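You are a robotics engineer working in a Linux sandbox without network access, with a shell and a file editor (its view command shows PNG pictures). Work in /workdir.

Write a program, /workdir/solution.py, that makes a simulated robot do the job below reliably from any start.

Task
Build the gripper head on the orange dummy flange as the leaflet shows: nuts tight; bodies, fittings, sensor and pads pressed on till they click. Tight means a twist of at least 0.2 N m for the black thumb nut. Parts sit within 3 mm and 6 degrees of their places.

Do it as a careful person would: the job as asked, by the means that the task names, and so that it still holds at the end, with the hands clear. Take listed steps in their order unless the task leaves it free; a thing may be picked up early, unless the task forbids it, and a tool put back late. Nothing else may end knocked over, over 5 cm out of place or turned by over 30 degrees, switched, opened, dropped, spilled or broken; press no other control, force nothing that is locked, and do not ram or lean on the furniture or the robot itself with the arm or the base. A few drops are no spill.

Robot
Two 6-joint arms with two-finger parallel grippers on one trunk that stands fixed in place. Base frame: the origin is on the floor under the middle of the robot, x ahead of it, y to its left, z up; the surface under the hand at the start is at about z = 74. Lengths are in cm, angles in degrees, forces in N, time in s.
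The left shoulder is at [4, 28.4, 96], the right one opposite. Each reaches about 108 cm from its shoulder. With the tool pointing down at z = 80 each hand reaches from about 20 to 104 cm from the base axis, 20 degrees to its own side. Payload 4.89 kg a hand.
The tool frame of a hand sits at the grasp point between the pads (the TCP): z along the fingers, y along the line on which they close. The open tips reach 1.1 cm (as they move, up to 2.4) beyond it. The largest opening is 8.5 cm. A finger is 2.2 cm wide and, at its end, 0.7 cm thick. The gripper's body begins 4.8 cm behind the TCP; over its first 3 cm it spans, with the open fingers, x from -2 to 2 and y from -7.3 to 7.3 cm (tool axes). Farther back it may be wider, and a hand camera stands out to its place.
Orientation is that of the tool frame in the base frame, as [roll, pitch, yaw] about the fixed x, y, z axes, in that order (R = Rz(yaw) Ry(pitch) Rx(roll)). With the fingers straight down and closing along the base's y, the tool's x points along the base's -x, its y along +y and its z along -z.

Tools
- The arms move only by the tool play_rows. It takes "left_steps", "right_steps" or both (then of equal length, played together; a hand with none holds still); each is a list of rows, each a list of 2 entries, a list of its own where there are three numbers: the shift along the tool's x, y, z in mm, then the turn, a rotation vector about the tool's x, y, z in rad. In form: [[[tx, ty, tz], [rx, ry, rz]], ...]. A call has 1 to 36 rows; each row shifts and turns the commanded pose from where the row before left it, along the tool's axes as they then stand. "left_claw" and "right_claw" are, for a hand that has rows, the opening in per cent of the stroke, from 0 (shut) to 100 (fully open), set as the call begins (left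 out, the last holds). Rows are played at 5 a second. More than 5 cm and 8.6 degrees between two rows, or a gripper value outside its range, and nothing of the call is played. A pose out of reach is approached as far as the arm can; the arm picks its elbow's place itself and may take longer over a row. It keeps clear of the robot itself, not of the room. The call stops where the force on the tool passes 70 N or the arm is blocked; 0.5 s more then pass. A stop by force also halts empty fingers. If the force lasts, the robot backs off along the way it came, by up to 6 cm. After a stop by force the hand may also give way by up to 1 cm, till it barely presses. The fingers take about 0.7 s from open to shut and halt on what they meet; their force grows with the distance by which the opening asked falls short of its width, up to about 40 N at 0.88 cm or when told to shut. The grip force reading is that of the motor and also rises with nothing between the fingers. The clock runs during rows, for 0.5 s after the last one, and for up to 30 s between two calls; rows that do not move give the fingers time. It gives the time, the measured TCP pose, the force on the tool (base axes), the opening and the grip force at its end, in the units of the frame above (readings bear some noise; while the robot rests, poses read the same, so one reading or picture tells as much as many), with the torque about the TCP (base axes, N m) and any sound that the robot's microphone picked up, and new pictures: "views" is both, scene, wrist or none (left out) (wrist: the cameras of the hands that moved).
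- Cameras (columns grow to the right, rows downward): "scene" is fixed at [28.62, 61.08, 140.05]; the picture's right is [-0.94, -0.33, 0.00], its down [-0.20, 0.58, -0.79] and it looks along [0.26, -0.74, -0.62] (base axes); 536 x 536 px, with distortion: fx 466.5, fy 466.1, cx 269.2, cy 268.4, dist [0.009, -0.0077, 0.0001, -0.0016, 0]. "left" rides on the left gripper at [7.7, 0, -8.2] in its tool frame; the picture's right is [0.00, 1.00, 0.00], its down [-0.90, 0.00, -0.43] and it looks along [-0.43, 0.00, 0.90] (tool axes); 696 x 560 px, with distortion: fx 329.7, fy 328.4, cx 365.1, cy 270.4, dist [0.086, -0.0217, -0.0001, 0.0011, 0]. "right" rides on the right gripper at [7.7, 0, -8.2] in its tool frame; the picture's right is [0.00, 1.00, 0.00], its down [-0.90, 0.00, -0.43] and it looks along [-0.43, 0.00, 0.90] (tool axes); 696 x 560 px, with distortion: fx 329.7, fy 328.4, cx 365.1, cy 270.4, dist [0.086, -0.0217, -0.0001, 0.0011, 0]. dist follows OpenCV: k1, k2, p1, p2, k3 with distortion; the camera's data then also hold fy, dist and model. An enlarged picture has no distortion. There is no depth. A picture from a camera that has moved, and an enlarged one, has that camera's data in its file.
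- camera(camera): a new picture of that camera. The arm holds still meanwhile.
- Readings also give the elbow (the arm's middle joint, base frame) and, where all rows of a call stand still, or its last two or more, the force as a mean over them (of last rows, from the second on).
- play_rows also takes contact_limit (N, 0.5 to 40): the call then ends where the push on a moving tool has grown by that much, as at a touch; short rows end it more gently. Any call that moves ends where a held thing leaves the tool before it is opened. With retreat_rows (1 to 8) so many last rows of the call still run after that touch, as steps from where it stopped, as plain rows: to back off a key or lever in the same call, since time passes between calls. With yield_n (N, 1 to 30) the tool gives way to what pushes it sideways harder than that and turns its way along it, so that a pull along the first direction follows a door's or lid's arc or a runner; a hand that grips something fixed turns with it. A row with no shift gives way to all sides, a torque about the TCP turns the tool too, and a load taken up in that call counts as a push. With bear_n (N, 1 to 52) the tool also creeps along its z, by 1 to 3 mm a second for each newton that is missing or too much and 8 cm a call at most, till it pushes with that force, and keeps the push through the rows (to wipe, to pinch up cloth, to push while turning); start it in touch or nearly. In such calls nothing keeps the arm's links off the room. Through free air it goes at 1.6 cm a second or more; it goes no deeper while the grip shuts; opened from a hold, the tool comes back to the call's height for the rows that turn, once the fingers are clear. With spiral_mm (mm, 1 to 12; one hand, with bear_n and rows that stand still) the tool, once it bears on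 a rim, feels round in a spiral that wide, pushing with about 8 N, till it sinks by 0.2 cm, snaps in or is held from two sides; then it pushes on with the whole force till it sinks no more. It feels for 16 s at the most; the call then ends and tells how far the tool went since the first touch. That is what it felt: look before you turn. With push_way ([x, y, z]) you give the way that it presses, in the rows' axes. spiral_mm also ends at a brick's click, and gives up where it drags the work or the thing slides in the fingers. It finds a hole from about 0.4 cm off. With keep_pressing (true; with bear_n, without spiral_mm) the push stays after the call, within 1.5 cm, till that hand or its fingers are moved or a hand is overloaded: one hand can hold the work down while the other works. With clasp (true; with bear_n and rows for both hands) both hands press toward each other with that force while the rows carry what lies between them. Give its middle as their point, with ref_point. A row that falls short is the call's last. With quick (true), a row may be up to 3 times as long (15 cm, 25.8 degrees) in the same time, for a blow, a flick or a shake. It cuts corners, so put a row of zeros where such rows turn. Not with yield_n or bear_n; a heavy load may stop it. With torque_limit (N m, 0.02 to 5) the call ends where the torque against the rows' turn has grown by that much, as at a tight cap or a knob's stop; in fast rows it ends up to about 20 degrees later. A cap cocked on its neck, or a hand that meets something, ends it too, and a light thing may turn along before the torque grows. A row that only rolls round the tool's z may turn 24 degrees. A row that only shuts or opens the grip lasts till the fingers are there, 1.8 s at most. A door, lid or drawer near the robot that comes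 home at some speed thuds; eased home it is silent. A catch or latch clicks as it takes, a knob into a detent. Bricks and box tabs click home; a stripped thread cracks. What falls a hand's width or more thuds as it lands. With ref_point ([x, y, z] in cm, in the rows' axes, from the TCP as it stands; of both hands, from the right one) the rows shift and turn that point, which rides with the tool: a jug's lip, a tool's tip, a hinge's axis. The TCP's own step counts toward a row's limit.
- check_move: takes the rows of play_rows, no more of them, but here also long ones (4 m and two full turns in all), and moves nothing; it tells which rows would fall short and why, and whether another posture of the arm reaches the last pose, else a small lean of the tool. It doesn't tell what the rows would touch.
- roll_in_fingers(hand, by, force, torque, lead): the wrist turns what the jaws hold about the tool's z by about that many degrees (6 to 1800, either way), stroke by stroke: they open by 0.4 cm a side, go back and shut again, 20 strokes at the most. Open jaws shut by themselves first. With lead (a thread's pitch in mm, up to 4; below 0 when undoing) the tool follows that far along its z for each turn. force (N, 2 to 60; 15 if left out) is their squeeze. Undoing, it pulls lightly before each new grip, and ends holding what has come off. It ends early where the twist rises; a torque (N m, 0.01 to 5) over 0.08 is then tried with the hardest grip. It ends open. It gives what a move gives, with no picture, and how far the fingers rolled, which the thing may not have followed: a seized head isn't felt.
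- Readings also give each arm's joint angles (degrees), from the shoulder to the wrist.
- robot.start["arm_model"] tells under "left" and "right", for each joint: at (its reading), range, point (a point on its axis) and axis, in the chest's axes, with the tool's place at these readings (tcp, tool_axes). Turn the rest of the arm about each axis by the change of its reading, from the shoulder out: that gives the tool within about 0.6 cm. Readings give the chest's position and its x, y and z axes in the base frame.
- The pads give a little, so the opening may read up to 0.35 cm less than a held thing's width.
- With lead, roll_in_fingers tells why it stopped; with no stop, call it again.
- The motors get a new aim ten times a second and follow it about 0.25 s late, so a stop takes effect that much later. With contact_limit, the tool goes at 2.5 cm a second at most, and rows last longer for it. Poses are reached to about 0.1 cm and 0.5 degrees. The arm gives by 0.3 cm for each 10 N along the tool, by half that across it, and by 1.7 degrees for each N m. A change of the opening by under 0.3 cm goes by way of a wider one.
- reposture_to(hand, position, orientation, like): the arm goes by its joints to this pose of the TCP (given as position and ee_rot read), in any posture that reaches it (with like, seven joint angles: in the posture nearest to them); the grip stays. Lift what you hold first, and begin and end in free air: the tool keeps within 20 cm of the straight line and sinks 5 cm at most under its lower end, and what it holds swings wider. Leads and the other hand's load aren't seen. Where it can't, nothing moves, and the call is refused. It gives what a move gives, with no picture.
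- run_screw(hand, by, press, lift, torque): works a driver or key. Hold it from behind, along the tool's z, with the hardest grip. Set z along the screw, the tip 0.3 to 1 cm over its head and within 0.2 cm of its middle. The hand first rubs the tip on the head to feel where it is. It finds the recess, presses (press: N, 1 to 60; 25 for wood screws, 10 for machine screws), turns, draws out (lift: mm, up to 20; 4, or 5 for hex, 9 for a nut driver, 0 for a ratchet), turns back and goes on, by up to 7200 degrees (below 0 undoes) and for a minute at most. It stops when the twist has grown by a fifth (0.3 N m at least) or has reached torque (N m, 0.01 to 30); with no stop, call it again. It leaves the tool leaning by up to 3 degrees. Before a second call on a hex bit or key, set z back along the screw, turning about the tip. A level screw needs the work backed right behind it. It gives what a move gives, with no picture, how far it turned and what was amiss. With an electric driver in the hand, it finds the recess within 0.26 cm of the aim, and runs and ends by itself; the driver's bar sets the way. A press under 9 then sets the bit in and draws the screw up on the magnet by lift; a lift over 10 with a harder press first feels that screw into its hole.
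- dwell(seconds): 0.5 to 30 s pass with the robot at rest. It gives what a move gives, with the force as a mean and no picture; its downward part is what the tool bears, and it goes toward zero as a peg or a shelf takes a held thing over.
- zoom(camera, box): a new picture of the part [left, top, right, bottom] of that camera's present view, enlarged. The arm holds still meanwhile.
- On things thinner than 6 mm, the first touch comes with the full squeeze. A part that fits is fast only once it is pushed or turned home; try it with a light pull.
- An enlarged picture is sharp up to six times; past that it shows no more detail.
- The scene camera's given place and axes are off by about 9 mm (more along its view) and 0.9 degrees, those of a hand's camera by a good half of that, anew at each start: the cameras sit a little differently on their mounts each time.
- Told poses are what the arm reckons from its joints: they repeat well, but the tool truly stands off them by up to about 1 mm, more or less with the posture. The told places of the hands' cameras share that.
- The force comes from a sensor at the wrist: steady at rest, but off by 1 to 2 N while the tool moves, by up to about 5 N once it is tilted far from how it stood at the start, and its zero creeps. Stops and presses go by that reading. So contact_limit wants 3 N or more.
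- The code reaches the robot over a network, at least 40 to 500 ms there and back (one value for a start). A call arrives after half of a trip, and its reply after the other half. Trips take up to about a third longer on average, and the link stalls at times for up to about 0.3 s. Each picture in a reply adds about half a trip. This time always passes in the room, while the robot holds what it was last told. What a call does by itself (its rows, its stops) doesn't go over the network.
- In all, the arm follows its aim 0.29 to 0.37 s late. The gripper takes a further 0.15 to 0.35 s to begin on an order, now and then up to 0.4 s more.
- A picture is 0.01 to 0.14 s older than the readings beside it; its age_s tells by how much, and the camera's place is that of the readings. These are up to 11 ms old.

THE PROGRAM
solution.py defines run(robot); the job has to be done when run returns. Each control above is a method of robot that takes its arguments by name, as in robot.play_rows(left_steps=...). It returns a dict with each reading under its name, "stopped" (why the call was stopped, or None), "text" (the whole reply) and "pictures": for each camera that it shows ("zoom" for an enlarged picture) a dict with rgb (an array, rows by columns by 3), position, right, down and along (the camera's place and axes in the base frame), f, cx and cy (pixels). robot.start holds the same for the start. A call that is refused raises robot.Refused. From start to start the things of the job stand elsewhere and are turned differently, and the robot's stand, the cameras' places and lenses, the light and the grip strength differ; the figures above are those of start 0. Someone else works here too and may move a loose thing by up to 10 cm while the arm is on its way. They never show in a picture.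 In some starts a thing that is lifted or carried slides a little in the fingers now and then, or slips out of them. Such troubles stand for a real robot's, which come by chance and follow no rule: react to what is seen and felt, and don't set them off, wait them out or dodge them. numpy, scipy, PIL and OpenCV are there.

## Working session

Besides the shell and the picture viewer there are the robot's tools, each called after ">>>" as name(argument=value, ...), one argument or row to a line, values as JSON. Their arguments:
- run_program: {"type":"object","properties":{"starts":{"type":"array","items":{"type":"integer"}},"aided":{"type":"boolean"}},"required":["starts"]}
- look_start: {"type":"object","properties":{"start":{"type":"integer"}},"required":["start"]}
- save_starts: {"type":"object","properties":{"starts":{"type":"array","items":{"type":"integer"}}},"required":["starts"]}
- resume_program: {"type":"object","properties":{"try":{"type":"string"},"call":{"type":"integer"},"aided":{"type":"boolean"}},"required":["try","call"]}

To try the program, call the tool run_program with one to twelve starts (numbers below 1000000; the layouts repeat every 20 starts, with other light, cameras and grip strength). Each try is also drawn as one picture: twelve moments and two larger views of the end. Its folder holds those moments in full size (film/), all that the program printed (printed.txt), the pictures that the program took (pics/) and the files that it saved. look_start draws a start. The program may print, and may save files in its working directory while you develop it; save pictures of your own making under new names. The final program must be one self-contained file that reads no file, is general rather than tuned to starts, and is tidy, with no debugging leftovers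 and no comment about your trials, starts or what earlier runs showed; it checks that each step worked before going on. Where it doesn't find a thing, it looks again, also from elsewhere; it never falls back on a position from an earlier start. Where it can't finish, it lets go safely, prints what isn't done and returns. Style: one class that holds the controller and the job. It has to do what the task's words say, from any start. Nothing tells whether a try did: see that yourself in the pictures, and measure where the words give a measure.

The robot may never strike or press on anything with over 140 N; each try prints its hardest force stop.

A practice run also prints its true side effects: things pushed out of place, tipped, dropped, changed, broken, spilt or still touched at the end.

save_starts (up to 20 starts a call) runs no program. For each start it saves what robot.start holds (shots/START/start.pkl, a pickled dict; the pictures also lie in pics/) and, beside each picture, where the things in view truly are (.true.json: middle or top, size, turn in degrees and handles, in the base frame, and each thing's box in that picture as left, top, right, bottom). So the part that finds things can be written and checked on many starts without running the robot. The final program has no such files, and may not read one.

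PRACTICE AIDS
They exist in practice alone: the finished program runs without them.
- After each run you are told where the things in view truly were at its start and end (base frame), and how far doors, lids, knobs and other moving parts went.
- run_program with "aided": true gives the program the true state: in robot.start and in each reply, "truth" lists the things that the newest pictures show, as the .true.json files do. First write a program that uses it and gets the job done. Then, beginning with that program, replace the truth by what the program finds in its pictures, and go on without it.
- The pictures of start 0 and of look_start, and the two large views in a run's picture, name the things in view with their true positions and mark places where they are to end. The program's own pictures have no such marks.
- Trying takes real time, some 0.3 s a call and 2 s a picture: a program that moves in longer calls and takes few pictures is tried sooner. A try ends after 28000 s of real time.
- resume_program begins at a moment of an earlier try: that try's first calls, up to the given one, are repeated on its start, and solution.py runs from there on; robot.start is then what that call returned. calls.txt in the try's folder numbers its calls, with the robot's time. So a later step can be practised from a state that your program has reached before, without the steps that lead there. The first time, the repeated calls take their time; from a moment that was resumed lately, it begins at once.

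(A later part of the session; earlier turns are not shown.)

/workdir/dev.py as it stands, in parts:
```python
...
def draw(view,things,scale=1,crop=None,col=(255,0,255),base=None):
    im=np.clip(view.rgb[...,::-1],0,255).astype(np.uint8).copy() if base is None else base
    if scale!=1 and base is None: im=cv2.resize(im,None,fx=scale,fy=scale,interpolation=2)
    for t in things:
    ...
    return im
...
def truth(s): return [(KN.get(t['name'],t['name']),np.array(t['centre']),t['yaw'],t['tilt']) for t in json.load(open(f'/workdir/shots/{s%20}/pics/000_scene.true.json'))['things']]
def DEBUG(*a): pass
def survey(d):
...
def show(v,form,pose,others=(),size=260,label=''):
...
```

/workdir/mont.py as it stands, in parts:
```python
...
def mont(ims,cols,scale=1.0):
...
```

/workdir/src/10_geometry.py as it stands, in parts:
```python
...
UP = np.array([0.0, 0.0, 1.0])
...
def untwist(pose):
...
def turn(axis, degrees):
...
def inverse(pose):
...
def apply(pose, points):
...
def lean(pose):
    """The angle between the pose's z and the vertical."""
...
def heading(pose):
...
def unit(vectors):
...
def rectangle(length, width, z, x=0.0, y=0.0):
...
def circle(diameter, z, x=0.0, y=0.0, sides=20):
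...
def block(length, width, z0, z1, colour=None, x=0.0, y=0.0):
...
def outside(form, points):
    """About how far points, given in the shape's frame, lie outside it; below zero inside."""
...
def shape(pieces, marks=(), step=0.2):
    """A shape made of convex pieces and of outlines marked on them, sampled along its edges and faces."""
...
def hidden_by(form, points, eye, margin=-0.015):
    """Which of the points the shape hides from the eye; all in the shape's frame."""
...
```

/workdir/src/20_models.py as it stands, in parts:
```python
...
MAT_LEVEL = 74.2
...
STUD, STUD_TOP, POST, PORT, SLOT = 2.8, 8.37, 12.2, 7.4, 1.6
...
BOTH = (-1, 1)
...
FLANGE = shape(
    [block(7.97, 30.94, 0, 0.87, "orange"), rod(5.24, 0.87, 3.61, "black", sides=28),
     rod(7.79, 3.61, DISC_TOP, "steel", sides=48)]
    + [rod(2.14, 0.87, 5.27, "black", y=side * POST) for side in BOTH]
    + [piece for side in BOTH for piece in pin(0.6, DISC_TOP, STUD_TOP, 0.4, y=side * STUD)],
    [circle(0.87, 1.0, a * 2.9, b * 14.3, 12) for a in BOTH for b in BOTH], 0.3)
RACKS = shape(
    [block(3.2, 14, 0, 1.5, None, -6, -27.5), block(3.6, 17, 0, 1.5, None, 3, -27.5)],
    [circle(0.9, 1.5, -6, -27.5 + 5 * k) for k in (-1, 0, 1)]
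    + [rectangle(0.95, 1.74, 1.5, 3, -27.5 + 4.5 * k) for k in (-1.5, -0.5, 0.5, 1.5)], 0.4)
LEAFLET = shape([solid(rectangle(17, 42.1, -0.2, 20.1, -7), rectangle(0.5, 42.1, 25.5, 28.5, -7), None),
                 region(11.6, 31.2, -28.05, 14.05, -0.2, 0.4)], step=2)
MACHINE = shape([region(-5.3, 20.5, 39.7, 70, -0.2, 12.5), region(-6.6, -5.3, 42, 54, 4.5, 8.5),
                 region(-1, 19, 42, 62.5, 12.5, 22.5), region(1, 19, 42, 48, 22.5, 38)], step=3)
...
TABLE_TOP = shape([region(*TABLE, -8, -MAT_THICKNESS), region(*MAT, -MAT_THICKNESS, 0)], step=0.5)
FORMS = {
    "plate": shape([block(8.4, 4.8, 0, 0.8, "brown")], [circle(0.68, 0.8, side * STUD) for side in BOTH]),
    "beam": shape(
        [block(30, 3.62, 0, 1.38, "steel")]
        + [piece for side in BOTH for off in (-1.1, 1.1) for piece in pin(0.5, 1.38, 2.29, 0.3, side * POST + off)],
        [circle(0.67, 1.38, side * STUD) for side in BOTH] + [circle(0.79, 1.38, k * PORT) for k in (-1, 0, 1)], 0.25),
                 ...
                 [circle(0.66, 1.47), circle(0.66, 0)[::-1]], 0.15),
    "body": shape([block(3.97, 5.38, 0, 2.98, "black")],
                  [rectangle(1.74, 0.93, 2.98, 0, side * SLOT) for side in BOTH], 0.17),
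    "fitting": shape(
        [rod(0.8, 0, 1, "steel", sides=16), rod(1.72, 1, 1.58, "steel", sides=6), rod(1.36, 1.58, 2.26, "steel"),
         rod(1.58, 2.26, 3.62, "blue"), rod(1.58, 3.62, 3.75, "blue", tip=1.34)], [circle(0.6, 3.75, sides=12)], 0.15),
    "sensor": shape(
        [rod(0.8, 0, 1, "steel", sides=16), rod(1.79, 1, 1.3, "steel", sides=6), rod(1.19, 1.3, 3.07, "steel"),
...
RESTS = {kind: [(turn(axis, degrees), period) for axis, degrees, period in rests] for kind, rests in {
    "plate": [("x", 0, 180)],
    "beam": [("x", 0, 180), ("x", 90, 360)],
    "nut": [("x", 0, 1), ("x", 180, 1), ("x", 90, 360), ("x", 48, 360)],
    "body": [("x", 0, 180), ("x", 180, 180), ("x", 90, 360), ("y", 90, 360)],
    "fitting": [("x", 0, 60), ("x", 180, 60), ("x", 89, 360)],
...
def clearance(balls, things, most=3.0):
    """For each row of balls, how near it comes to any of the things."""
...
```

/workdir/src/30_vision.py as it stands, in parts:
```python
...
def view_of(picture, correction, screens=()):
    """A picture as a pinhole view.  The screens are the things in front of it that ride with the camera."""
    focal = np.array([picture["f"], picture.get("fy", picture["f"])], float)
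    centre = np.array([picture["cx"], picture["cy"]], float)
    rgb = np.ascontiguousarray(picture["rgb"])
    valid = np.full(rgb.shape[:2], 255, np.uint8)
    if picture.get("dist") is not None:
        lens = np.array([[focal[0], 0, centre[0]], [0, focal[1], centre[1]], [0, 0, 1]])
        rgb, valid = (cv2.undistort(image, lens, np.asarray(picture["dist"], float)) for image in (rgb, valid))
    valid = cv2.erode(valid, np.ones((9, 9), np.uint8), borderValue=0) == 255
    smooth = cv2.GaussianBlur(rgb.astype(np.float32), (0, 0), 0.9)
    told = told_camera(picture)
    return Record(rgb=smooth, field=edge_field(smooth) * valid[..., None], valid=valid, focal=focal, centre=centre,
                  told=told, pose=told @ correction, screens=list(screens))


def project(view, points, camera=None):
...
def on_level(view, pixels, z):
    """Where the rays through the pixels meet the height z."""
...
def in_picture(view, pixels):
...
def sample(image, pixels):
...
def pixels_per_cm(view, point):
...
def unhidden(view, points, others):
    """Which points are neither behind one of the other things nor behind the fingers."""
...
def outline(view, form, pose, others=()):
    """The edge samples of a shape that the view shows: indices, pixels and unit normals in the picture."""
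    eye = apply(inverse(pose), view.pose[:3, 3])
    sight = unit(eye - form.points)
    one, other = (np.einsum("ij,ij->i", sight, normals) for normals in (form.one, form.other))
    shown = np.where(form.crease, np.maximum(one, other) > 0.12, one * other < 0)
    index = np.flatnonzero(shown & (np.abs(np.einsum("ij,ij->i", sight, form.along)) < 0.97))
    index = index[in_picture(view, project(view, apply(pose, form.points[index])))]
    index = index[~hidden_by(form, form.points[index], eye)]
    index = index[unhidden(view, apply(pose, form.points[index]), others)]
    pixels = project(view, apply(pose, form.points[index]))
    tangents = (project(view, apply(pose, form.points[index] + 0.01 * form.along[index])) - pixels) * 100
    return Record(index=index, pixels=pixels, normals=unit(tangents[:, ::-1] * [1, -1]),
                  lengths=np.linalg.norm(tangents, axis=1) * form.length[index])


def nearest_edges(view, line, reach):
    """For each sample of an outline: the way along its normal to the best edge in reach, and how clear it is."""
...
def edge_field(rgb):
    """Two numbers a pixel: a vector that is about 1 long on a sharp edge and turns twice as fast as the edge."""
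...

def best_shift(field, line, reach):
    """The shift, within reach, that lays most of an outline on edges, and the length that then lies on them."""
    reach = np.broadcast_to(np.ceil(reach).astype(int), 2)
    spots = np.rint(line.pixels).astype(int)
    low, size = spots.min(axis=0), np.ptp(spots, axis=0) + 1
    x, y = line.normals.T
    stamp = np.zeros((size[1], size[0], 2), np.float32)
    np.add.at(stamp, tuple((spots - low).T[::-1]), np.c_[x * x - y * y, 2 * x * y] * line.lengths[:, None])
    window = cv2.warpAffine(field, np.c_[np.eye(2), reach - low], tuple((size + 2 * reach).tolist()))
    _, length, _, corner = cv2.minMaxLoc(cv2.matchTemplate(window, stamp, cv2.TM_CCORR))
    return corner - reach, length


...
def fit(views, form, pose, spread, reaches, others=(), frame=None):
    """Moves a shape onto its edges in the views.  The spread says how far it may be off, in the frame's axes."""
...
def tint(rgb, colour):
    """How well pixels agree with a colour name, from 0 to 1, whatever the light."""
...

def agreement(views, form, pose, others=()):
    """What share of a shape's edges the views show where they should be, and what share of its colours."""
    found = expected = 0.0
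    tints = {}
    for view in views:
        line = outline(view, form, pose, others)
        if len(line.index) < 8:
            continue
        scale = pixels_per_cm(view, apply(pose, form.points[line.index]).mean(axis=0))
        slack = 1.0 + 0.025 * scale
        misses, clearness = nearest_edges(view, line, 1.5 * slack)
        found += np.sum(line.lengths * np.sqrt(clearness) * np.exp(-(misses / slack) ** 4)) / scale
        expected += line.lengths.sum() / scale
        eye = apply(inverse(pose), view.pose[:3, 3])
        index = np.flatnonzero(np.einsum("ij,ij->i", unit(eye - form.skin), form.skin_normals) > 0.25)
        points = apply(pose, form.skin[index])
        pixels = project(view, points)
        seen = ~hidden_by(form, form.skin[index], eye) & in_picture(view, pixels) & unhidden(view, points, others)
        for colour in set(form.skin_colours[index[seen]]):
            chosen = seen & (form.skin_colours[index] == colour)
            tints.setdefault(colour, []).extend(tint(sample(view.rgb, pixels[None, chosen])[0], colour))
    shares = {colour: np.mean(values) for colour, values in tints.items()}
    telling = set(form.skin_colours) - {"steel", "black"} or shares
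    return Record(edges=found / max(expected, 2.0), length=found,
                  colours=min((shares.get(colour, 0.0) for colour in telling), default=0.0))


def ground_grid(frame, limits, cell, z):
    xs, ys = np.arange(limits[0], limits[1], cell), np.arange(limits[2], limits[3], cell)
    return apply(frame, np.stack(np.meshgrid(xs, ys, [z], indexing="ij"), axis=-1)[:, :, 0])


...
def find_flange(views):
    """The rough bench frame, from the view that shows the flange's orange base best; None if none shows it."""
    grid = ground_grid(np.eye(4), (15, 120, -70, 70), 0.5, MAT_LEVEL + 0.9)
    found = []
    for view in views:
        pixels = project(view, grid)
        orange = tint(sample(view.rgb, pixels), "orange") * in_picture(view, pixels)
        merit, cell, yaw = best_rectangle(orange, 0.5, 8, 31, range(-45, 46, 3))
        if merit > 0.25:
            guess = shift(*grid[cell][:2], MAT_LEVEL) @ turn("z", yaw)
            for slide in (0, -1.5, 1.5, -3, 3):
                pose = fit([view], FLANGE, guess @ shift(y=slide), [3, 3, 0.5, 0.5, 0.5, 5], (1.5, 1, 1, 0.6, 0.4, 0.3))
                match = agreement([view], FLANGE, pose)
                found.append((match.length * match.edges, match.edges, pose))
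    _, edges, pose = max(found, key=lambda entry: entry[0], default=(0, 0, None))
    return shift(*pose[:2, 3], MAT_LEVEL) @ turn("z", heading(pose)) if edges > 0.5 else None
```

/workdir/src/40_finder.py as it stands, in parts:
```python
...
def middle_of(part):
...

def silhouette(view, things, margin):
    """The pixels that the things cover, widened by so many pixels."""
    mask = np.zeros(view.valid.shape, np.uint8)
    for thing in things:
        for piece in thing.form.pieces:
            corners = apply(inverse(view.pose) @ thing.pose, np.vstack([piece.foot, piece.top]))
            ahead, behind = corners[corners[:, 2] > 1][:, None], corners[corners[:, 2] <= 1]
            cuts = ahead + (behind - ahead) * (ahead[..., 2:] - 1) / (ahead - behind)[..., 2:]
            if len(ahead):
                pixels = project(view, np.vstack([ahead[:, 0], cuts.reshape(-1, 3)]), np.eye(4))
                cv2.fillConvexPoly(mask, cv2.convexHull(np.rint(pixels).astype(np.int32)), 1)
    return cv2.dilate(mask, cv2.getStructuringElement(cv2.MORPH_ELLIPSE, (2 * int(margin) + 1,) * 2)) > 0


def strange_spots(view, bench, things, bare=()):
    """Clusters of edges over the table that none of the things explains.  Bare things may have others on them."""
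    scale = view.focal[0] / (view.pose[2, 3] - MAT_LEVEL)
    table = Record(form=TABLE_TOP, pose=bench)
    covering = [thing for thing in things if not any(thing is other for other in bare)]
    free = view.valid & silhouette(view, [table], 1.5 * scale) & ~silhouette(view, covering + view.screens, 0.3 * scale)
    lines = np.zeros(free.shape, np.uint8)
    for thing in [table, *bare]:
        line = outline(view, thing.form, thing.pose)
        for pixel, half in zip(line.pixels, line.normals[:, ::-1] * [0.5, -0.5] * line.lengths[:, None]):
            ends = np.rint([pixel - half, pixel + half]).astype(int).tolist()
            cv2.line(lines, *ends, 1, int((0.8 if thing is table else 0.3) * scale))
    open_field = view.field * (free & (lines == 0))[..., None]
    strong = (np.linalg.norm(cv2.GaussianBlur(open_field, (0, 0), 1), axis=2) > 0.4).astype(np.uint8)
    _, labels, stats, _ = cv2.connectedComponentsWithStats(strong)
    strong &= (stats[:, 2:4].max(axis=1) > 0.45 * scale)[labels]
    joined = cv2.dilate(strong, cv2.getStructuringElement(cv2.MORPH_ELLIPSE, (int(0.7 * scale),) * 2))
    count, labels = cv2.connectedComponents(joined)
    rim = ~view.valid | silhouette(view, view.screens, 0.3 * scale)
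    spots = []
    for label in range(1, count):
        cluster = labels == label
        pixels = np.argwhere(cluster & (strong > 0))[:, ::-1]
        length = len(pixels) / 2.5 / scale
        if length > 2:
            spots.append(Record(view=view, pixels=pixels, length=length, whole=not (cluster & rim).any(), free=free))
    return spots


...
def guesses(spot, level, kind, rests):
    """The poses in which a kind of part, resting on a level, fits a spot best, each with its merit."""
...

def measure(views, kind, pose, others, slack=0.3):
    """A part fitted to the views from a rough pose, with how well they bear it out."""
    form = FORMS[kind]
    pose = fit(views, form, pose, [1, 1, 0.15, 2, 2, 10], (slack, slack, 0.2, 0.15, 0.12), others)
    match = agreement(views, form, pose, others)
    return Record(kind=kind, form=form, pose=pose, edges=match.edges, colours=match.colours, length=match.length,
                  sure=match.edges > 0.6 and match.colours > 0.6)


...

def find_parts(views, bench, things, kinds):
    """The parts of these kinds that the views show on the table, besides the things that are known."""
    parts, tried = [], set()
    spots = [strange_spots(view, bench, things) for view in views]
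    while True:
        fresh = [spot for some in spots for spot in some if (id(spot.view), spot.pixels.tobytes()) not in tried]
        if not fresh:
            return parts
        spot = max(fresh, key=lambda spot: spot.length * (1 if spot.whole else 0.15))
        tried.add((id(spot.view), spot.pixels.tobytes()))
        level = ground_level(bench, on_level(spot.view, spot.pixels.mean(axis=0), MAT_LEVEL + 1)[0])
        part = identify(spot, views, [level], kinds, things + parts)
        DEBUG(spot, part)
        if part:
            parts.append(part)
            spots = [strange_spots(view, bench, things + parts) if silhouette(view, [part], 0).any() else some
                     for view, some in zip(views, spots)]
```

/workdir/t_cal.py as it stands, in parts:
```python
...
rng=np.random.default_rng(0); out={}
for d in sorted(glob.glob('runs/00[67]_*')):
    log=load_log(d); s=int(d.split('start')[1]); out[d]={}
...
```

View /workdir/v/a.png

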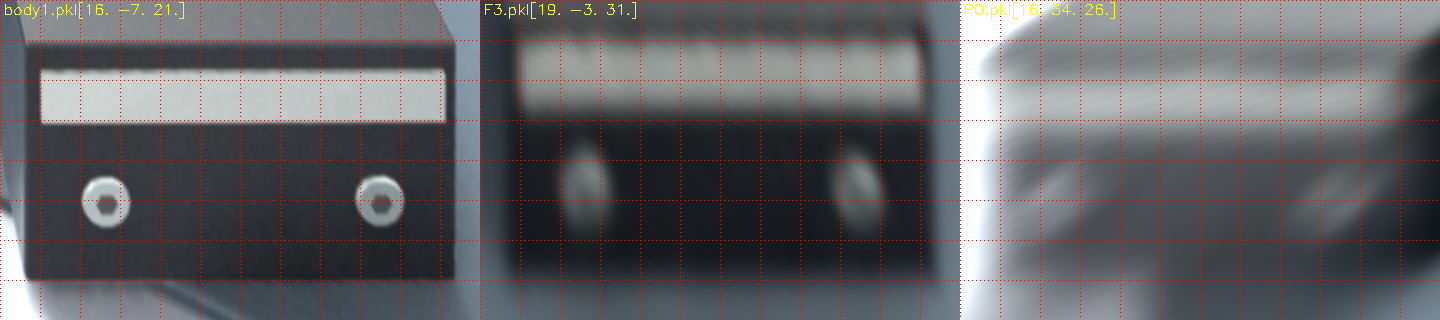

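```bash
cd /workdir && python3 - <<'E'
s=open('/workdir/src/20_models.py').read()
s=s.replace('''    "body": shape([block(3.97, 5.38, 0, 2.98, "black")],
                  [rectangle(1.74, 0.93, 2.98, 0, side * SLOT) for side in BOTH], 0.17),
''','''    "body": shape(
        [block(3.97, 5.38, 0, 2.98, "black")],
        [rectangle(1.74, 0.93, 2.98, 0, side * SLOT) for side in BOTH] + [circle(0.58, 0, 1.1 * side)[::-1] for side in BOTH]
        + [apply(turn("z", yaw) @ turn("y", 90), mark) for yaw in (0, 180)
           for mark in (rectangle(0.62, 5.04, 2, -2.31), circle(0.6, 2, -1, -1.7, 12), circle(0.6, 2, -1, 1.7, 12))], 0.17),
''')
open('/workdir/src/20_models.py','w').write(s)

s=open('/workdir/src/30_vision.py').read()
a=s.index('def agreement('); b=s.index('def ground_grid')
f=open('/workdir/src/40_finder.py').read()
c=f.index('def silhouette'); d=f.index('def strange_spots')
sil=f[c:d]; f=f[:c]+f[d:]
s=s[:a]+sil+'''def explained_edges(view, thing, line, slack, others):
    """How many pixels of sharp edge the view shows on a thing, and how many of them its outline explains."""
    points = np.argwhere(silhouette(view, [thing], slack + 1) & view.sharp)[:, ::-1]
    stride = 1 + len(points) // 400
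    points = points[::stride]
    points = points[unhidden(view, on_level(view, points, apply(thing.pose, thing.form.middle)[2]), others)]
    offsets = points[:, None] - line.pixels
    x, y = line.normals.T
    close = ((np.abs(offsets[..., 0] * x + offsets[..., 1] * y) < slack + 1)
             & (np.abs(offsets[..., 0] * y - offsets[..., 1] * x) < line.lengths / 2 + 2)
             & (unit(view.field[points[:, 1], points[:, 0]]) @ [x * x - y * y, 2 * x * y] > 0.6))
    return stride * len(points) / 2.5, stride * close.any(axis=1).sum() / 2.5


def skin_tints(view, form, pose, others):
    """For each colour of a shape, how well the pixels on it agree with that colour."""
    eye = apply(inverse(pose), view.pose[:3, 3])
    index = np.flatnonzero(np.einsum("ij,ij->i", unit(eye - form.skin), form.skin_normals) > 0.25)
    points = apply(pose, form.skin[index])
    pixels = project(view, points)
    seen = ~hidden_by(form, form.skin[index], eye) & in_picture(view, pixels) & unhidden(view, points, others)
    for colour in set(form.skin_colours[index[seen]]):
        chosen = seen & (form.skin_colours[index] == colour)
        yield colour, tint(sample(view.rgb, pixels[None, chosen])[0], colour)


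def agreement(views, form, pose, others=(), play=0.0):
    """How well the views bear out a shape, which may be off by the play in each of them.

    Gives the share of its edges that is seen, the share of the edges seen on it that it explains, the share of
    its colours, the length of edge that is in view, and a merit that weighs all the evidence."""
    sums, tints = np.zeros(4), {}
    for view in views:
        here = fit([view], form, pose, [play, play, 1e-3, 0.01, 0.01, 0.3], (2 * play, play), others) if play else pose
        line = outline(view, form, here, others)
        if len(line.index) < 8:
            continue
        scale = pixels_per_cm(view, apply(here, form.points[line.index]).mean(axis=0))
        slack = 1.0 + 0.025 * scale
        misses, clearness = nearest_edges(view, line, 1.5 * slack)
        found = np.sum(line.lengths * np.sqrt(clearness) * np.exp(-(misses / slack) ** 4))
        thing = Record(form=form, pose=here)
        sums += np.array([found, line.lengths.sum(), *explained_edges(view, thing, line, slack, others)]) / scale
        for colour, values in skin_tints(view, form, here, others):
            tints.setdefault(colour, []).extend(values)
    found, expected, seen, explained = sums
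    telling = set(form.skin_colours) - {"steel", "black"} or tints
    return Record(edges=found / max(expected, 2.0), explained=explained / max(seen, 2.0), length=expected,
                  colours=min((np.mean(tints.get(colour, 0.0)) for colour in telling), default=0.0),
                  merit=explained - 0.5 * (expected - found) - (seen - explained), seen=seen)


'''+s[b:]
s=s.replace("found.append((match.length * match.edges, match.edges, pose))","found.append((match.length * match.edges ** 2, match.edges, pose))")
s=s.replace('''    return Record(rgb=smooth, field=edge_field(smooth) * valid[..., None], valid=valid, focal=focal, centre=centre,
                  told=told, pose=told @ correction, screens=list(screens))''','''    field = edge_field(smooth) * valid[..., None]
    return Record(rgb=smooth, field=field, sharp=np.linalg.norm(cv2.GaussianBlur(field, (0, 0), 1), axis=2) > 0.4,
                  valid=valid, focal=focal, centre=centre, told=told, pose=told @ correction, screens=list(screens))''')
s=s.replace('''    eye = apply(inverse(pose), view.pose[:3, 3])
    sight = unit(eye - form.points)
    one, other = (np.einsum("ij,ij->i", sight, normals) for normals in (form.one, form.other))
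    shown = np.where(form.crease, np.maximum(one, other) > 0.12, one * other < 0)
    index = np.flatnonzero(shown & (np.abs(np.einsum("ij,ij->i", sight, form.along)) < 0.97))
    index = index[in_picture(view, project(view, apply(pose, form.points[index])))]
    index = index[~hidden_by(form, form.points[index], eye)]
    index = index[unhidden(view, apply(pose, form.points[index]), others)]
''','''    index = np.flatnonzero(in_picture(view, project(view, apply(pose, form.points))))
    if len(index):
        eye = apply(inverse(pose), view.pose[:3, 3])
        sight = unit(eye - form.points[index])
        one, other, along = (np.einsum("ij,ij->i", sight, way[index]) for way in (form.one, form.other, form.along))
        index = index[np.where(form.crease[index], np.maximum(one, other) > 0.12, one * other < 0) & (abs(along) < 0.97)]
        index = index[~hidden_by(form, form.points[index], eye)]
        index = index[unhidden(view, apply(pose, form.points[index]), others)]
''')
open('/workdir/src/30_vision.py','w').write(s)

f=f.replace('''    open_field = view.field * (free & (lines == 0))[..., None]
    strong = (np.linalg.norm(cv2.GaussianBlur(open_field, (0, 0), 1), axis=2) > 0.4).astype(np.uint8)
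''','''    strong = (view.sharp & free & (lines == 0)).astype(np.uint8)
''')
a=f.index('def measure('); b=f.index('def find_parts')
f=f[:a]+'''def measure(views, kind, pose, others, reach=0.3):
    """A part fitted to the views from a rough pose, with how well they bear it out."""
    form = FORMS[kind]
    tilt = 8 / form.radius ** 1.5
    pose = fit(views, form, pose, [1, 1, 0.1, tilt, tilt, 10], (reach, 0.3, 0.2, 0.15, 0.15), others)
    match = agreement(views, form, pose, others, 0.1 * (len(views) > 1))
    sure = min(match.edges + 0.2, match.explained, match.colours + 0.2) > 0.7 and match.merit > max(2, 0.12 * match.length)
    return Record(kind=kind, form=form, pose=pose, match=match, sure=sure)


def identify(spot, views, levels, kinds, things):
    """The part that explains a spot best, or None.  Lying poses are tried when no upright one is convincing."""
    parts = []
    for chosen in (slice(0, 1), slice(1, None)):
        found = [(merit, kind, pose) for level in levels for kind in kinds
                 for merit, pose in guesses(spot, level, kind, RESTS[kind][chosen]) if merit > 0]
        for _, kind, pose in sorted(found, key=lambda entry: -entry[0])[:7]:
            part = measure([spot.view], kind, pose, things)
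            if part.match.merit > 0 and part.match.colours > 0.4:
                parts.append(measure(views, kind, part.pose, things))
                DEBUG(None, parts[-1])
        best = max((part for part in parts if part.sure), key=lambda part: part.match.merit, default=None)
        if best and best.match.explained > 0.88:
            break
    return best


'''+f[b:]
open('/workdir/src/40_finder.py','w').write(f)
E
cat > t_find.py <<'E'
import dev
from dev import *
def desc(p): m=p.match; return f'{p.kind} {middle_of(p).round(1)} lean {lean(p.pose):.0f} e {m.edges:.2f} x {m.explained:.2f} c {m.colours:.2f} L {m.length:.0f} m {m.merit:.1f} r {m.merit/max(m.length,1):.2f}'
def dbg(spot,part):
    global t
    if spot is None:
        if '-v' in sys.argv: print('        ?',desc(part))
    elif '-v' in sys.argv: print('   ',round(spot.length),spot.whole,on_level(spot.view,spot.pixels.mean(0),75.2)[0].round(1),part and part.kind,round(time.time()-t,1)); t=time.time()
dev.DEBUG=dbg
for a in sys.argv[1:]:
    if a=='-v': continue
    d=glob.glob(f'runs/0*_start{a}/log.pk')[0][:-7]; V,bench,things=survey(d)
    t=t0=time.time(); parts=find_parts(V,bench,things,list(FORMS)); used=set(); notes=[]; err=[]
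    for k,c,y,tl in truth(int(a)):
        m=[p for p in parts if p.kind==k and np.linalg.norm((middle_of(p)-c)[:2])<.5]
        if not m: notes.append(f'MISSING {k} {c} tilt {tl}'); continue
        p=m[0]; used.add(id(p)); dy=0 if k in('nut','fitting') else (heading(p.pose)-y+90)%180-90
        err.append([np.linalg.norm((middle_of(p)-c)[:2]),abs(dy)]); m=p.match
        if abs(dy)>3 or abs(lean(p.pose)-tl)>4 or m.edges<.6 or m.colours<.65 or m.explained<.85 or m.merit<.22*m.length: notes.append(f'dy {dy:.0f} tilt {tl} '+desc(p))
    for p in parts:
        if id(p) not in used and (p.kind!='sensor' or lean(p.pose)>5): notes.append('extra '+desc(p))
    print(a,len(parts),'t',round(time.time()-t0),'max err',np.max(err,0).round(2)); [print('    ',n) for n in notes]
    pickle.dump([(p.kind,p.pose) for p in parts],open(d+'/parts.pk','wb'))
E
cat > all_find.sh <<'E'
export OMP_NUM_THREADS=1; (python3 t_find.py 20 22 23 25 26 27 28 > /tmp/a.txt 2>&1 &  python3 t_find.py 29 30 31 33 34 35 38 > /tmp/b.txt 2>&1; wait); cat /tmp/a.txt /tmp/b.txt
E
sh all_find.sh
```

```text
20 17 t 47 max err [0.11 0.96]
     dy 0 tilt 0 jaw [ 54.7 -18.3  76.5] lean 1 e 0.66 x 0.95 c 1.00 L 111 m 19.5 r 0.18
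     dy 0 tilt 0 fitting [ 84.5 -43.5  75.9] lean 3 e 0.66 x 0.99 c 0.77 L 30 m 6.5 r 0.21
22 17 t 13 max err [0.14 1.31]
     dy 1 tilt 0 jaw [ 35.  -21.5  76.5] lean 0 e 0.63 x 0.99 c 1.00 L 116 m 23.7 r 0.20
     dy 1 tilt 0 jaw [ 55.1 -43.7  76.5] lean 1 e 0.69 x 0.95 c 1.00 L 107 m 22.0 r 0.21
     dy -0 tilt 0 jaw [ 42.2 -50.8  76.5] lean 2 e 0.69 x 0.97 c 1.00 L 57 m 8.7 r 0.15
     dy 1 tilt 0 jaw [ 54.6 -32.7  76.5] lean 0 e 0.64 x 0.97 c 1.00 L 106 m 20.6 r 0.19
23 18 t 30 max err [0.15 1.51]
     dy 2 tilt 0 jaw [ 75.8 -20.7  76.5] lean 1 e 0.59 x 0.95 c 1.00 L 77 m 10.3 r 0.13
     dy 1 tilt 0 jaw [ 74.  -28.2  76.5] lean 1 e 0.61 x 0.95 c 1.00 L 111 m 15.7 r 0.14
     dy 1 tilt 0 jaw [ 75.  -36.1  76.4] lean 0 e 0.64 x 0.89 c 1.00 L 86 m 13.6 r 0.16
     dy 0 tilt 0 pad [ 42.4 -32.7  75.4] lean 1 e 0.94 x 0.84 c 1.00 L 18 m 17.4 r 0.97
     extra beam [55.5 28.3 75.5] lean 0 e 0.58 x 0.92 c 1.00 L 116 m 54.5 r 0.47
25 17 t 21 max err [0.12 0.54]
     dy -0 tilt 0 jaw [ 63.7 -53.1  76.5] lean 0 e 0.68 x 0.95 c 1.00 L 62 m 13.4 r 0.22
26 16 t 46 max err [0.16 0.72]
     MISSING jaw [ 77.4 -44.9  76.3] tilt 0
27 17 t 30 max err [0.2  1.14]
28 17 t 36 max err [0.14 0.69]
     dy -0 tilt 0 jaw [ 67.  -33.2  76.4] lean 1 e 0.70 x 0.91 c 0.82 L 106 m 18.4 r 0.17
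     dy 0 tilt 0 jaw [ 71.7 -55.5  76.5] lean 0 e 0.67 x 0.94 c 1.00 L 83 m 17.0 r 0.21
     dy 1 tilt 0 jaw [ 69.1 -29.3  76.5] lean 0 e 0.67 x 0.94 c 0.98 L 135 m 25.1 r 0.19
     dy 0 tilt 0 fitting [ 84.4 -55.8  75.9] lean 2 e 0.68 x 0.99 c 0.77 L 49 m 10.3 r 0.21
29 16 t 20 max err [0.18 1.12]
     MISSING jaw [ 91.8 -48.8  76.3] tilt 0
30 17 t 25 max err [0.09 1.27]
     dy -0 tilt 0 jaw [ 84.5 -27.4  76.4] lean 0 e 0.68 x 0.97 c 1.00 L 106 m 22.4 r 0.21
     dy -1 tilt 0 jaw [ 67.7 -23.3  76.5] lean 0 e 0.62 x 0.97 c 1.00 L 114 m 20.8 r 0.18
     dy 0 tilt 0 fitting [ 64.8 -30.3  76.1] lean 1 e 0.71 x 0.99 c 0.64 L 74 m 21.6 r 0.29
     extra beam [51.9 11.3 76.3] lean 90 e 0.77 x 0.99 c 1.00 L 127 m 112.9 r 0.89
31 15 t 51 max err [0.26 0.85]
     MISSING jaw [ 92.  -14.9  76.5] tilt 0
     MISSING jaw [ 95.5 -25.   76.5] tilt 0
     dy 0 tilt 0 body [78.2  6.6 75.8] lean 0 e 0.71 x 0.85 c 1.00 L 277 m 125.1 r 0.45
33 17 t 20 max err [0.14 0.77]
     dy 0 tilt 0 jaw [ 66.5 -32.3  76.6] lean 0 e 0.68 x 0.92 c 1.00 L 91 m 18.0 r 0.20
     dy 1 tilt 0 jaw [59.4 -5.5 76.5] lean 0 e 0.69 x 0.97 c 1.00 L 148 m 31.9 r 0.22
     dy 0 tilt 90 fitting [ 56.7 -43.6  75. ] lean 91 e 0.56 x 0.76 c 0.92 L 82 m 10.5 r 0.13
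34 18 t 42 max err [0.23 1.24]
     dy -1 tilt 0 jaw [ 32.5 -25.3  76.5] lean 1 e 0.57 x 0.96 c 1.00 L 81 m 10.8 r 0.13
     dy 1 tilt 0 jaw [ 31.3 -39.2  76.5] lean 0 e 0.67 x 0.94 c 1.00 L 53 m 11.6 r 0.22
     extra nut [ 59.1 -40.2  75. ] lean 84 e 0.59 x 0.75 c 1.00 L 28 m 5.4 r 0.19
35 20 t 40 max err [0.14 1.05]
     extra nut [ 78.9 -40.7  75.2] lean 89 e 0.65 x 0.83 c 1.00 L 22 m 9.8 r 0.45
     extra nut [ 76.1 -40.5  75.3] lean 89 e 0.62 x 0.74 c 1.00 L 26 m 6.7 r 0.26
     extra nut [34.9 17.6 75.2] lean 82 e 0.54 x 0.97 c 1.00 L 15 m 4.0 r 0.26
38 17 t 37 max err [0.11 0.76]
     dy 0 tilt 0 jaw [ 70.  -30.3  76.5] lean 0 e 0.63 x 0.92 c 1.00 L 127 m 20.9 r 0.16
     dy 0 tilt 0 jaw [ 91.2 -53.5  76.3] lean 1 e 0.64 x 0.95 c 1.00 L 93 m 17.0 r 0.18
```

```bash
cd /workdir && cat > t0.py <<'E'
from dev import *
ims=[]
for s,near in ((33,(56.7,-43.6)),(35,(78.9,-40.7)),(35,(34.9,17.6)),(34,(59.1,-40.2))):
    d=glob.glob(f'runs/0*_start{s}/log.pk')[0][:-7]; V,bench,things=survey(d)
    for kind,pose in pickle.load(open(d+'/parts.pk','rb')):
        f=FORMS[kind]; c=apply(pose,f.middle); n=0
        if np.linalg.norm(c[:2]-near)>.3: continue
        for v in V:
            if len(outline(v,f,pose,things).index)>20 and n<(4 if s==33 else 1) and in_picture(v,project(v,c)):
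                p=measure([v],kind,pose,things); ims.append(show(v,f,p.pose,things,label=f'{v.hand} {p.match.edges:.2f}')); n+=1
V,bench,things=survey('runs/007_start30')
for v in V:
    y=tint(v.rgb,'yellow')*~silhouette(v,things,3)
    if y.sum()>100:
        c=np.argwhere(y>.5).mean(0)[::-1]; print(on_level(v,c,75)); ims.append(cv2.resize(cv2.getRectSubPix(draw(v,[]),(160,160),tuple(c)),(260,260)))
cv2.imwrite('v/a.png',mont(ims,6,1))
E
python3 t0.py
```

```text
[[ 74.103 -33.102  75.   ]]
[[ 74.023 -32.988  75.   ]]
[[ 73.98  -32.963  75.   ]]
[[ 74.013 -33.018  75.   ]]
```

View /workdir/v/a.png

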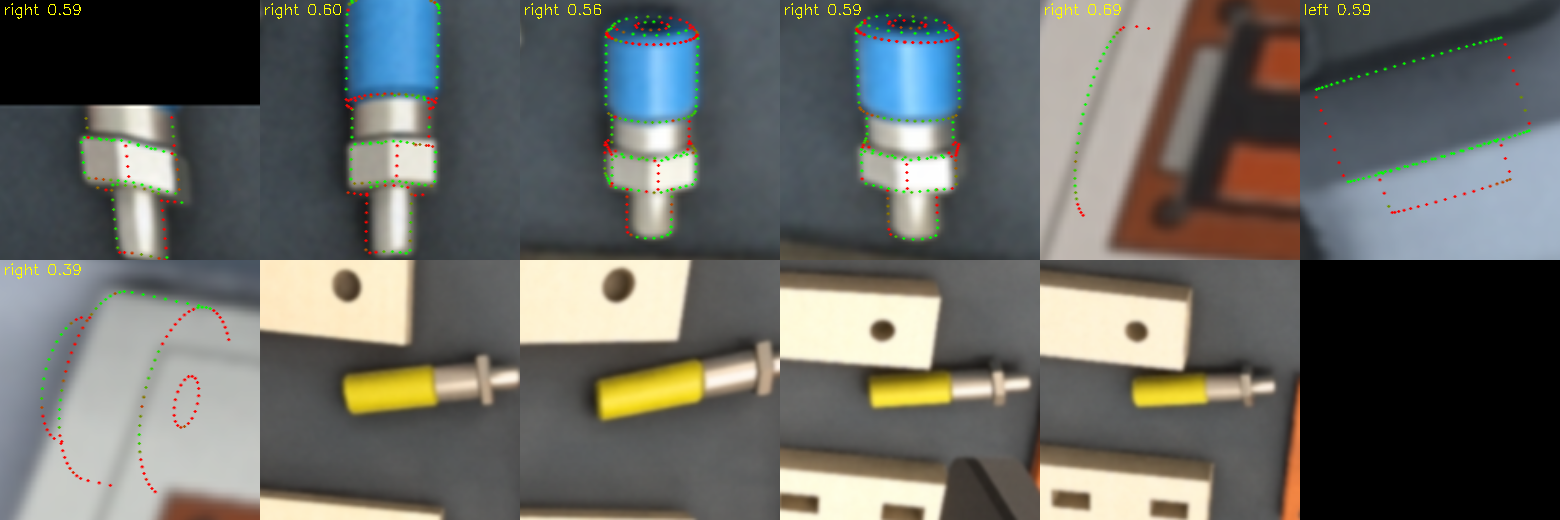

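```bash
cd /workdir && python3 - <<'E'
s=open('/workdir/src/30_vision.py').read()
s=s.replace('''        found = np.sum(line.lengths * np.sqrt(clearness) * np.exp(-(misses / slack) ** 4))
        thing = Record(form=form, pose=here)
        sums += np.array([found, line.lengths.sum(), *explained_edges(view, thing, line, slack, others)]) / scale
''','''        merged = alongside(line.pixels, doubled(line.normals), line, 3.0, 0.0) | np.eye(len(misses), dtype=bool)
        lengths = line.lengths / merged.sum(axis=1)
        found = lengths @ (merged * np.sqrt(clearness) * np.exp(-(misses / slack) ** 4)).max(axis=1)
        thing = Record(form=form, pose=here)
        sums += np.array([found, lengths.sum(), *explained_edges(view, thing, line, slack, others)]) / scale
''')
s=s.replace('''    offsets = points[:, None] - line.pixels
    x, y = line.normals.T
    close = ((np.abs(offsets[..., 0] * x + offsets[..., 1] * y) < slack + 1)
             & (np.abs(offsets[..., 0] * y - offsets[..., 1] * x) < line.lengths / 2 + 2)
             & (unit(view.field[points[:, 1], points[:, 0]]) @ [x * x - y * y, 2 * x * y] > 0.6))
''','''    close = alongside(points, unit(view.field[points[:, 1], points[:, 0]]), line, slack + 1, 2.0)
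''')
s=s.replace('''def explained_edges(''','''def alongside(points, directions, line, across, beyond):
    """Which points of edges, with their doubled directions, run beside which samples of an outline."""
    offsets = points[:, None] - line.pixels
    x, y = line.normals.T
    return ((np.abs(offsets[..., 0] * x + offsets[..., 1] * y) < across)
            & (np.abs(offsets[..., 0] * y - offsets[..., 1] * x) < line.lengths / 2 + beyond)
            & (directions @ doubled(line.normals).T > 0.6))


def explained_edges(''')
s=s.replace('''def best_shift(''','''def doubled(normals):
    x, y = normals.T
    return np.c_[x * x - y * y, 2 * x * y]


def best_shift(''')
s=s.replace('''    x, y = line.normals.T
    stamp = np''','''    stamp = np''').replace("np.c_[x * x - y * y, 2 * x * y] * line.lengths[:, None])","doubled(line.normals) * line.lengths[:, None])")
s=s.replace("- (seen - explained), seen=seen)","- (seen - explained))")
open('/workdir/src/30_vision.py','w').write(s)

f=open('/workdir/src/40_finder.py').read()
a=f.index('def strange_spots'); b=f.index('    _, labels, stats')
f=f[:a]+'''def set_aside(view, thing, width):
    """Takes the edges along a thing's outline off the view's sharp edges, so that no part is made of them."""
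    line = outline(view, thing.form, thing.pose)
    covered = np.zeros(view.sharp.shape, np.uint8)
    for pixel, half in zip(line.pixels, line.normals[:, ::-1] * [0.5, -0.5] * line.lengths[:, None]):
        cv2.line(covered, *np.rint([pixel - half, pixel + half]).astype(int).tolist(), 1, int(width * ground_scale(view)))
    view.sharp = view.sharp & (covered == 0)


def ground_scale(view):
    return view.focal[0] / (view.pose[2, 3] - MAT_LEVEL)


def strange_spots(view, table, things):
    """Clusters of edges over the table that lie on none of the things."""
    scale = ground_scale(view)
    free = view.valid & silhouette(view, [table], 1.5 * scale) & ~silhouette(view, things + view.screens, 0.3 * scale)
    strong = (view.sharp & free).astype(np.uint8)
'''+f[b:]
f=f.replace('''    sure = min(match.edges + 0.2, match.explained, match.colours + 0.2) > 0.7 and match.merit > max(2, 0.12 * match.length)
''','''    coloured = bool(set(form.skin_colours) - {"steel", "black"})
    sure = min(match.edges, match.colours) > 0.5 and match.edges + match.explained > 1.45 - 0.25 * coloured and match.merit > 2
''')
f=f.replace('''def identify(spot, views, levels, kinds, things):''','''def is_possible(part, table, things):
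    """Whether a part is over the table and cuts into nothing."""
    points = apply(part.pose, part.form.cloud)
    below = apply(inverse(table.pose), [middle_of(part)]) * [1, 1, 0] - UP
    return outside(table.form, below)[0] < 0.1 and clearance(np.c_[points, 0 * points[:, 0]], things) > -0.35


def identify(spot, views, levels, kinds, table, things):''')
f=f.replace("if part.match.merit > 0 and part.match.colours > 0.4:","if part.match.merit > -1 and part.match.colours > 0.4 and is_possible(part, table, things):")
f=f.replace('''    parts, tried = [], set()
    spots = [strange_spots(view, bench, things)''','''    parts, tried, table = [], set(), Record(form=TABLE_TOP, pose=bench)
    for view in views:
        set_aside(view, table, 0.5)
    spots = [strange_spots(view, table, things)''').replace("kinds, things + parts)","kinds, table, things + parts)").replace("strange_spots(view, bench, things + parts)","strange_spots(view, table, things + parts)")
open('/workdir/src/40_finder.py','w').write(f)
E
sh all_find.sh
```

```text
20 18 t 95 max err [0.11 0.96]
     MISSING fitting [ 77.5 -40.2  75.9] tilt 0
     extra beam [36.  18.8 76.2] lean 90 e 0.69 x 0.98 c 1.00 L 102 m 23.7 r 0.23
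     extra beam [ 35.8 -37.9  76.3] lean 90 e 0.83 x 0.99 c 1.00 L 109 m 22.5 r 0.21
22 17 t 33 max err [0.14 1.31]
23 17 t 39 max err [0.15 1.47]
     dy 0 tilt 0 pad [ 42.4 -32.7  75.4] lean 1 e 0.94 x 0.82 c 1.00 L 18 m 14.6 r 0.81
25 17 t 20 max err [0.12 0.54]
26 17 t 41 max err [0.21 0.78]
27 17 t 32 max err [0.2  1.14]
28 17 t 39 max err [0.14 0.69]
29 17 t 18 max err [0.19 1.12]
     dy 1 tilt 0 jaw [ 91.6 -48.9  76.2] lean 1 e 0.64 x 0.87 c 1.00 L 50 m 10.3 r 0.20
30 17 t 21 max err [0.09 1.27]
     dy 0 tilt 0 fitting [ 64.8 -30.3  76.1] lean 1 e 0.82 x 0.99 c 0.64 L 39 m 28.8 r 0.74
     extra sensor [ 73.8 -31.6  74.9] lean 91 e 0.56 x 0.66 c 1.00 L 108 m 5.6 r 0.05
31 17 t 72 max err [0.26 0.85]
     MISSING jaw [ 92.  -14.9  76.5] tilt 0
     dy 1 tilt 0 jaw [ 95.6 -24.8  76.6] lean 1 e 0.66 x 0.93 c 1.00 L 65 m 10.1 r 0.15
     dy 0 tilt 0 body [78.2  6.6 75.8] lean 0 e 0.75 x 0.85 c 1.00 L 241 m 134.3 r 0.56
     extra beam [ 61.  -38.4  76.5] lean 90 e 0.83 x 1.00 c 1.00 L 118 m 23.0 r 0.20
33 17 t 25 max err [0.14 0.77]
     dy 0 tilt 90 fitting [ 56.7 -43.6  75. ] lean 91 e 0.62 x 0.76 c 0.92 L 63 m 16.6 r 0.27
34 19 t 73 max err [0.23 1.24]
     extra beam [ 20.8 -38.4  76. ] lean 90 e 0.80 x 0.87 c 1.00 L 105 m 4.5 r 0.04
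     extra beam [20.8 15.2 76. ] lean 90 e 0.73 x 0.98 c 1.00 L 111 m 10.0 r 0.09
35 17 t 29 max err [0.14 1.05]
38 17 t 43 max err [0.11 0.76]
```

```bash
cd /workdir && cat > t0.py <<'E'
from dev import *
ims=[]
for d in sorted(glob.glob('runs/00[67]_*')):
    V,bench,things=survey(d)
    g=ground_grid(bench,(8,18,-36,24),.08,-.2)
    S=[];W=[]
    for v in V:
        px=project(v,g); w=in_picture(v,px)*(1-sample(silhouette(v,v.screens,2).astype(np.float32),px))/np.linalg.norm((g-v.pose[:3,3])*[.3,1,.1],axis=2)
        S.append(sample(v.rgb,px));W.append(w)
    k=np.argmax(W,0); im=np.take_along_axis(np.array(S),k[None,...,None],0)[0][...,::-1].clip(0,255).astype(np.uint8).copy()
    im[::3,[100,625]]=(0,0,255); im[45,::3]=(0,0,255); cv2.putText(im,d[-2:],(3,14),0,.5,(0,255,255),1); ims.append(im)
cv2.imwrite('v/a.png',mont(ims,2,1))
E
python3 t0.py
```

```text
(no output)
```

View /workdir/v/a.png

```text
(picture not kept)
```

```bash
cd /workdir && cat > t0.py <<'E'
from dev import *
B=pickle.load(open('benches.pk','rb')); ims=[]
for s in (0,2,4,8,12,14,16,19):
    st=pickle.load(open(f'shots/{s}/start.pkl','rb')); v=view_of(st['pictures']['scene'],np.eye(4))
    b=B[s]
    both=shape(FLANGE.pieces+RACKS.pieces+TABLE_TOP.pieces[1:],step=.5)
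    b=fit([v],both,b,[3,3,2,2,2,3],(3,.6,.6,.5,.4,.4))
    LL=shape(LEAFLET.pieces,step=.7); MM=shape(MACHINE.pieces,step=.7)
    ims.append(draw(v,[Record(form=f,pose=b) for f in (LL,MM,RACKS)]))
cv2.imwrite('v/a.png',mont(ims,4,.75))
for d in sorted(glob.glob('runs/00[67]_*')):
    V,bench,things=survey(d); p=fit(V,RACKS,bench,[3,3,.1,.2,.2,3],(2,.5,.3,.2)); print(d[-2:],untwist(inverse(bench)@p)[[0,1,5]].round(2),end=' ')
E
python3 t0.py
```

```text
22 [0.01 0.   0.  ] 31 [0.08 0.06 0.  ] 20 [-0.16  0.06 -0.  ] 23 [ 0.07 -0.   -0.  ] 25 [0.01 0.06 0.  ] 26 [ 0.05  0.01 -0.  ] 27 [-0.14 -0.01  0.  ] 28 [-0.    0.02  0.  ] 29 [-0.07 -0.03 -0.  ] 30 [-0.05  0.04  0.  ] 33 [-0.03 -0.02  0.  ] 34 [-0.06  0.02 -0.  ] 35 [ 0.03  0.01 -0.  ] 38 [ 0.01 -0.02 -0.  ] 
```

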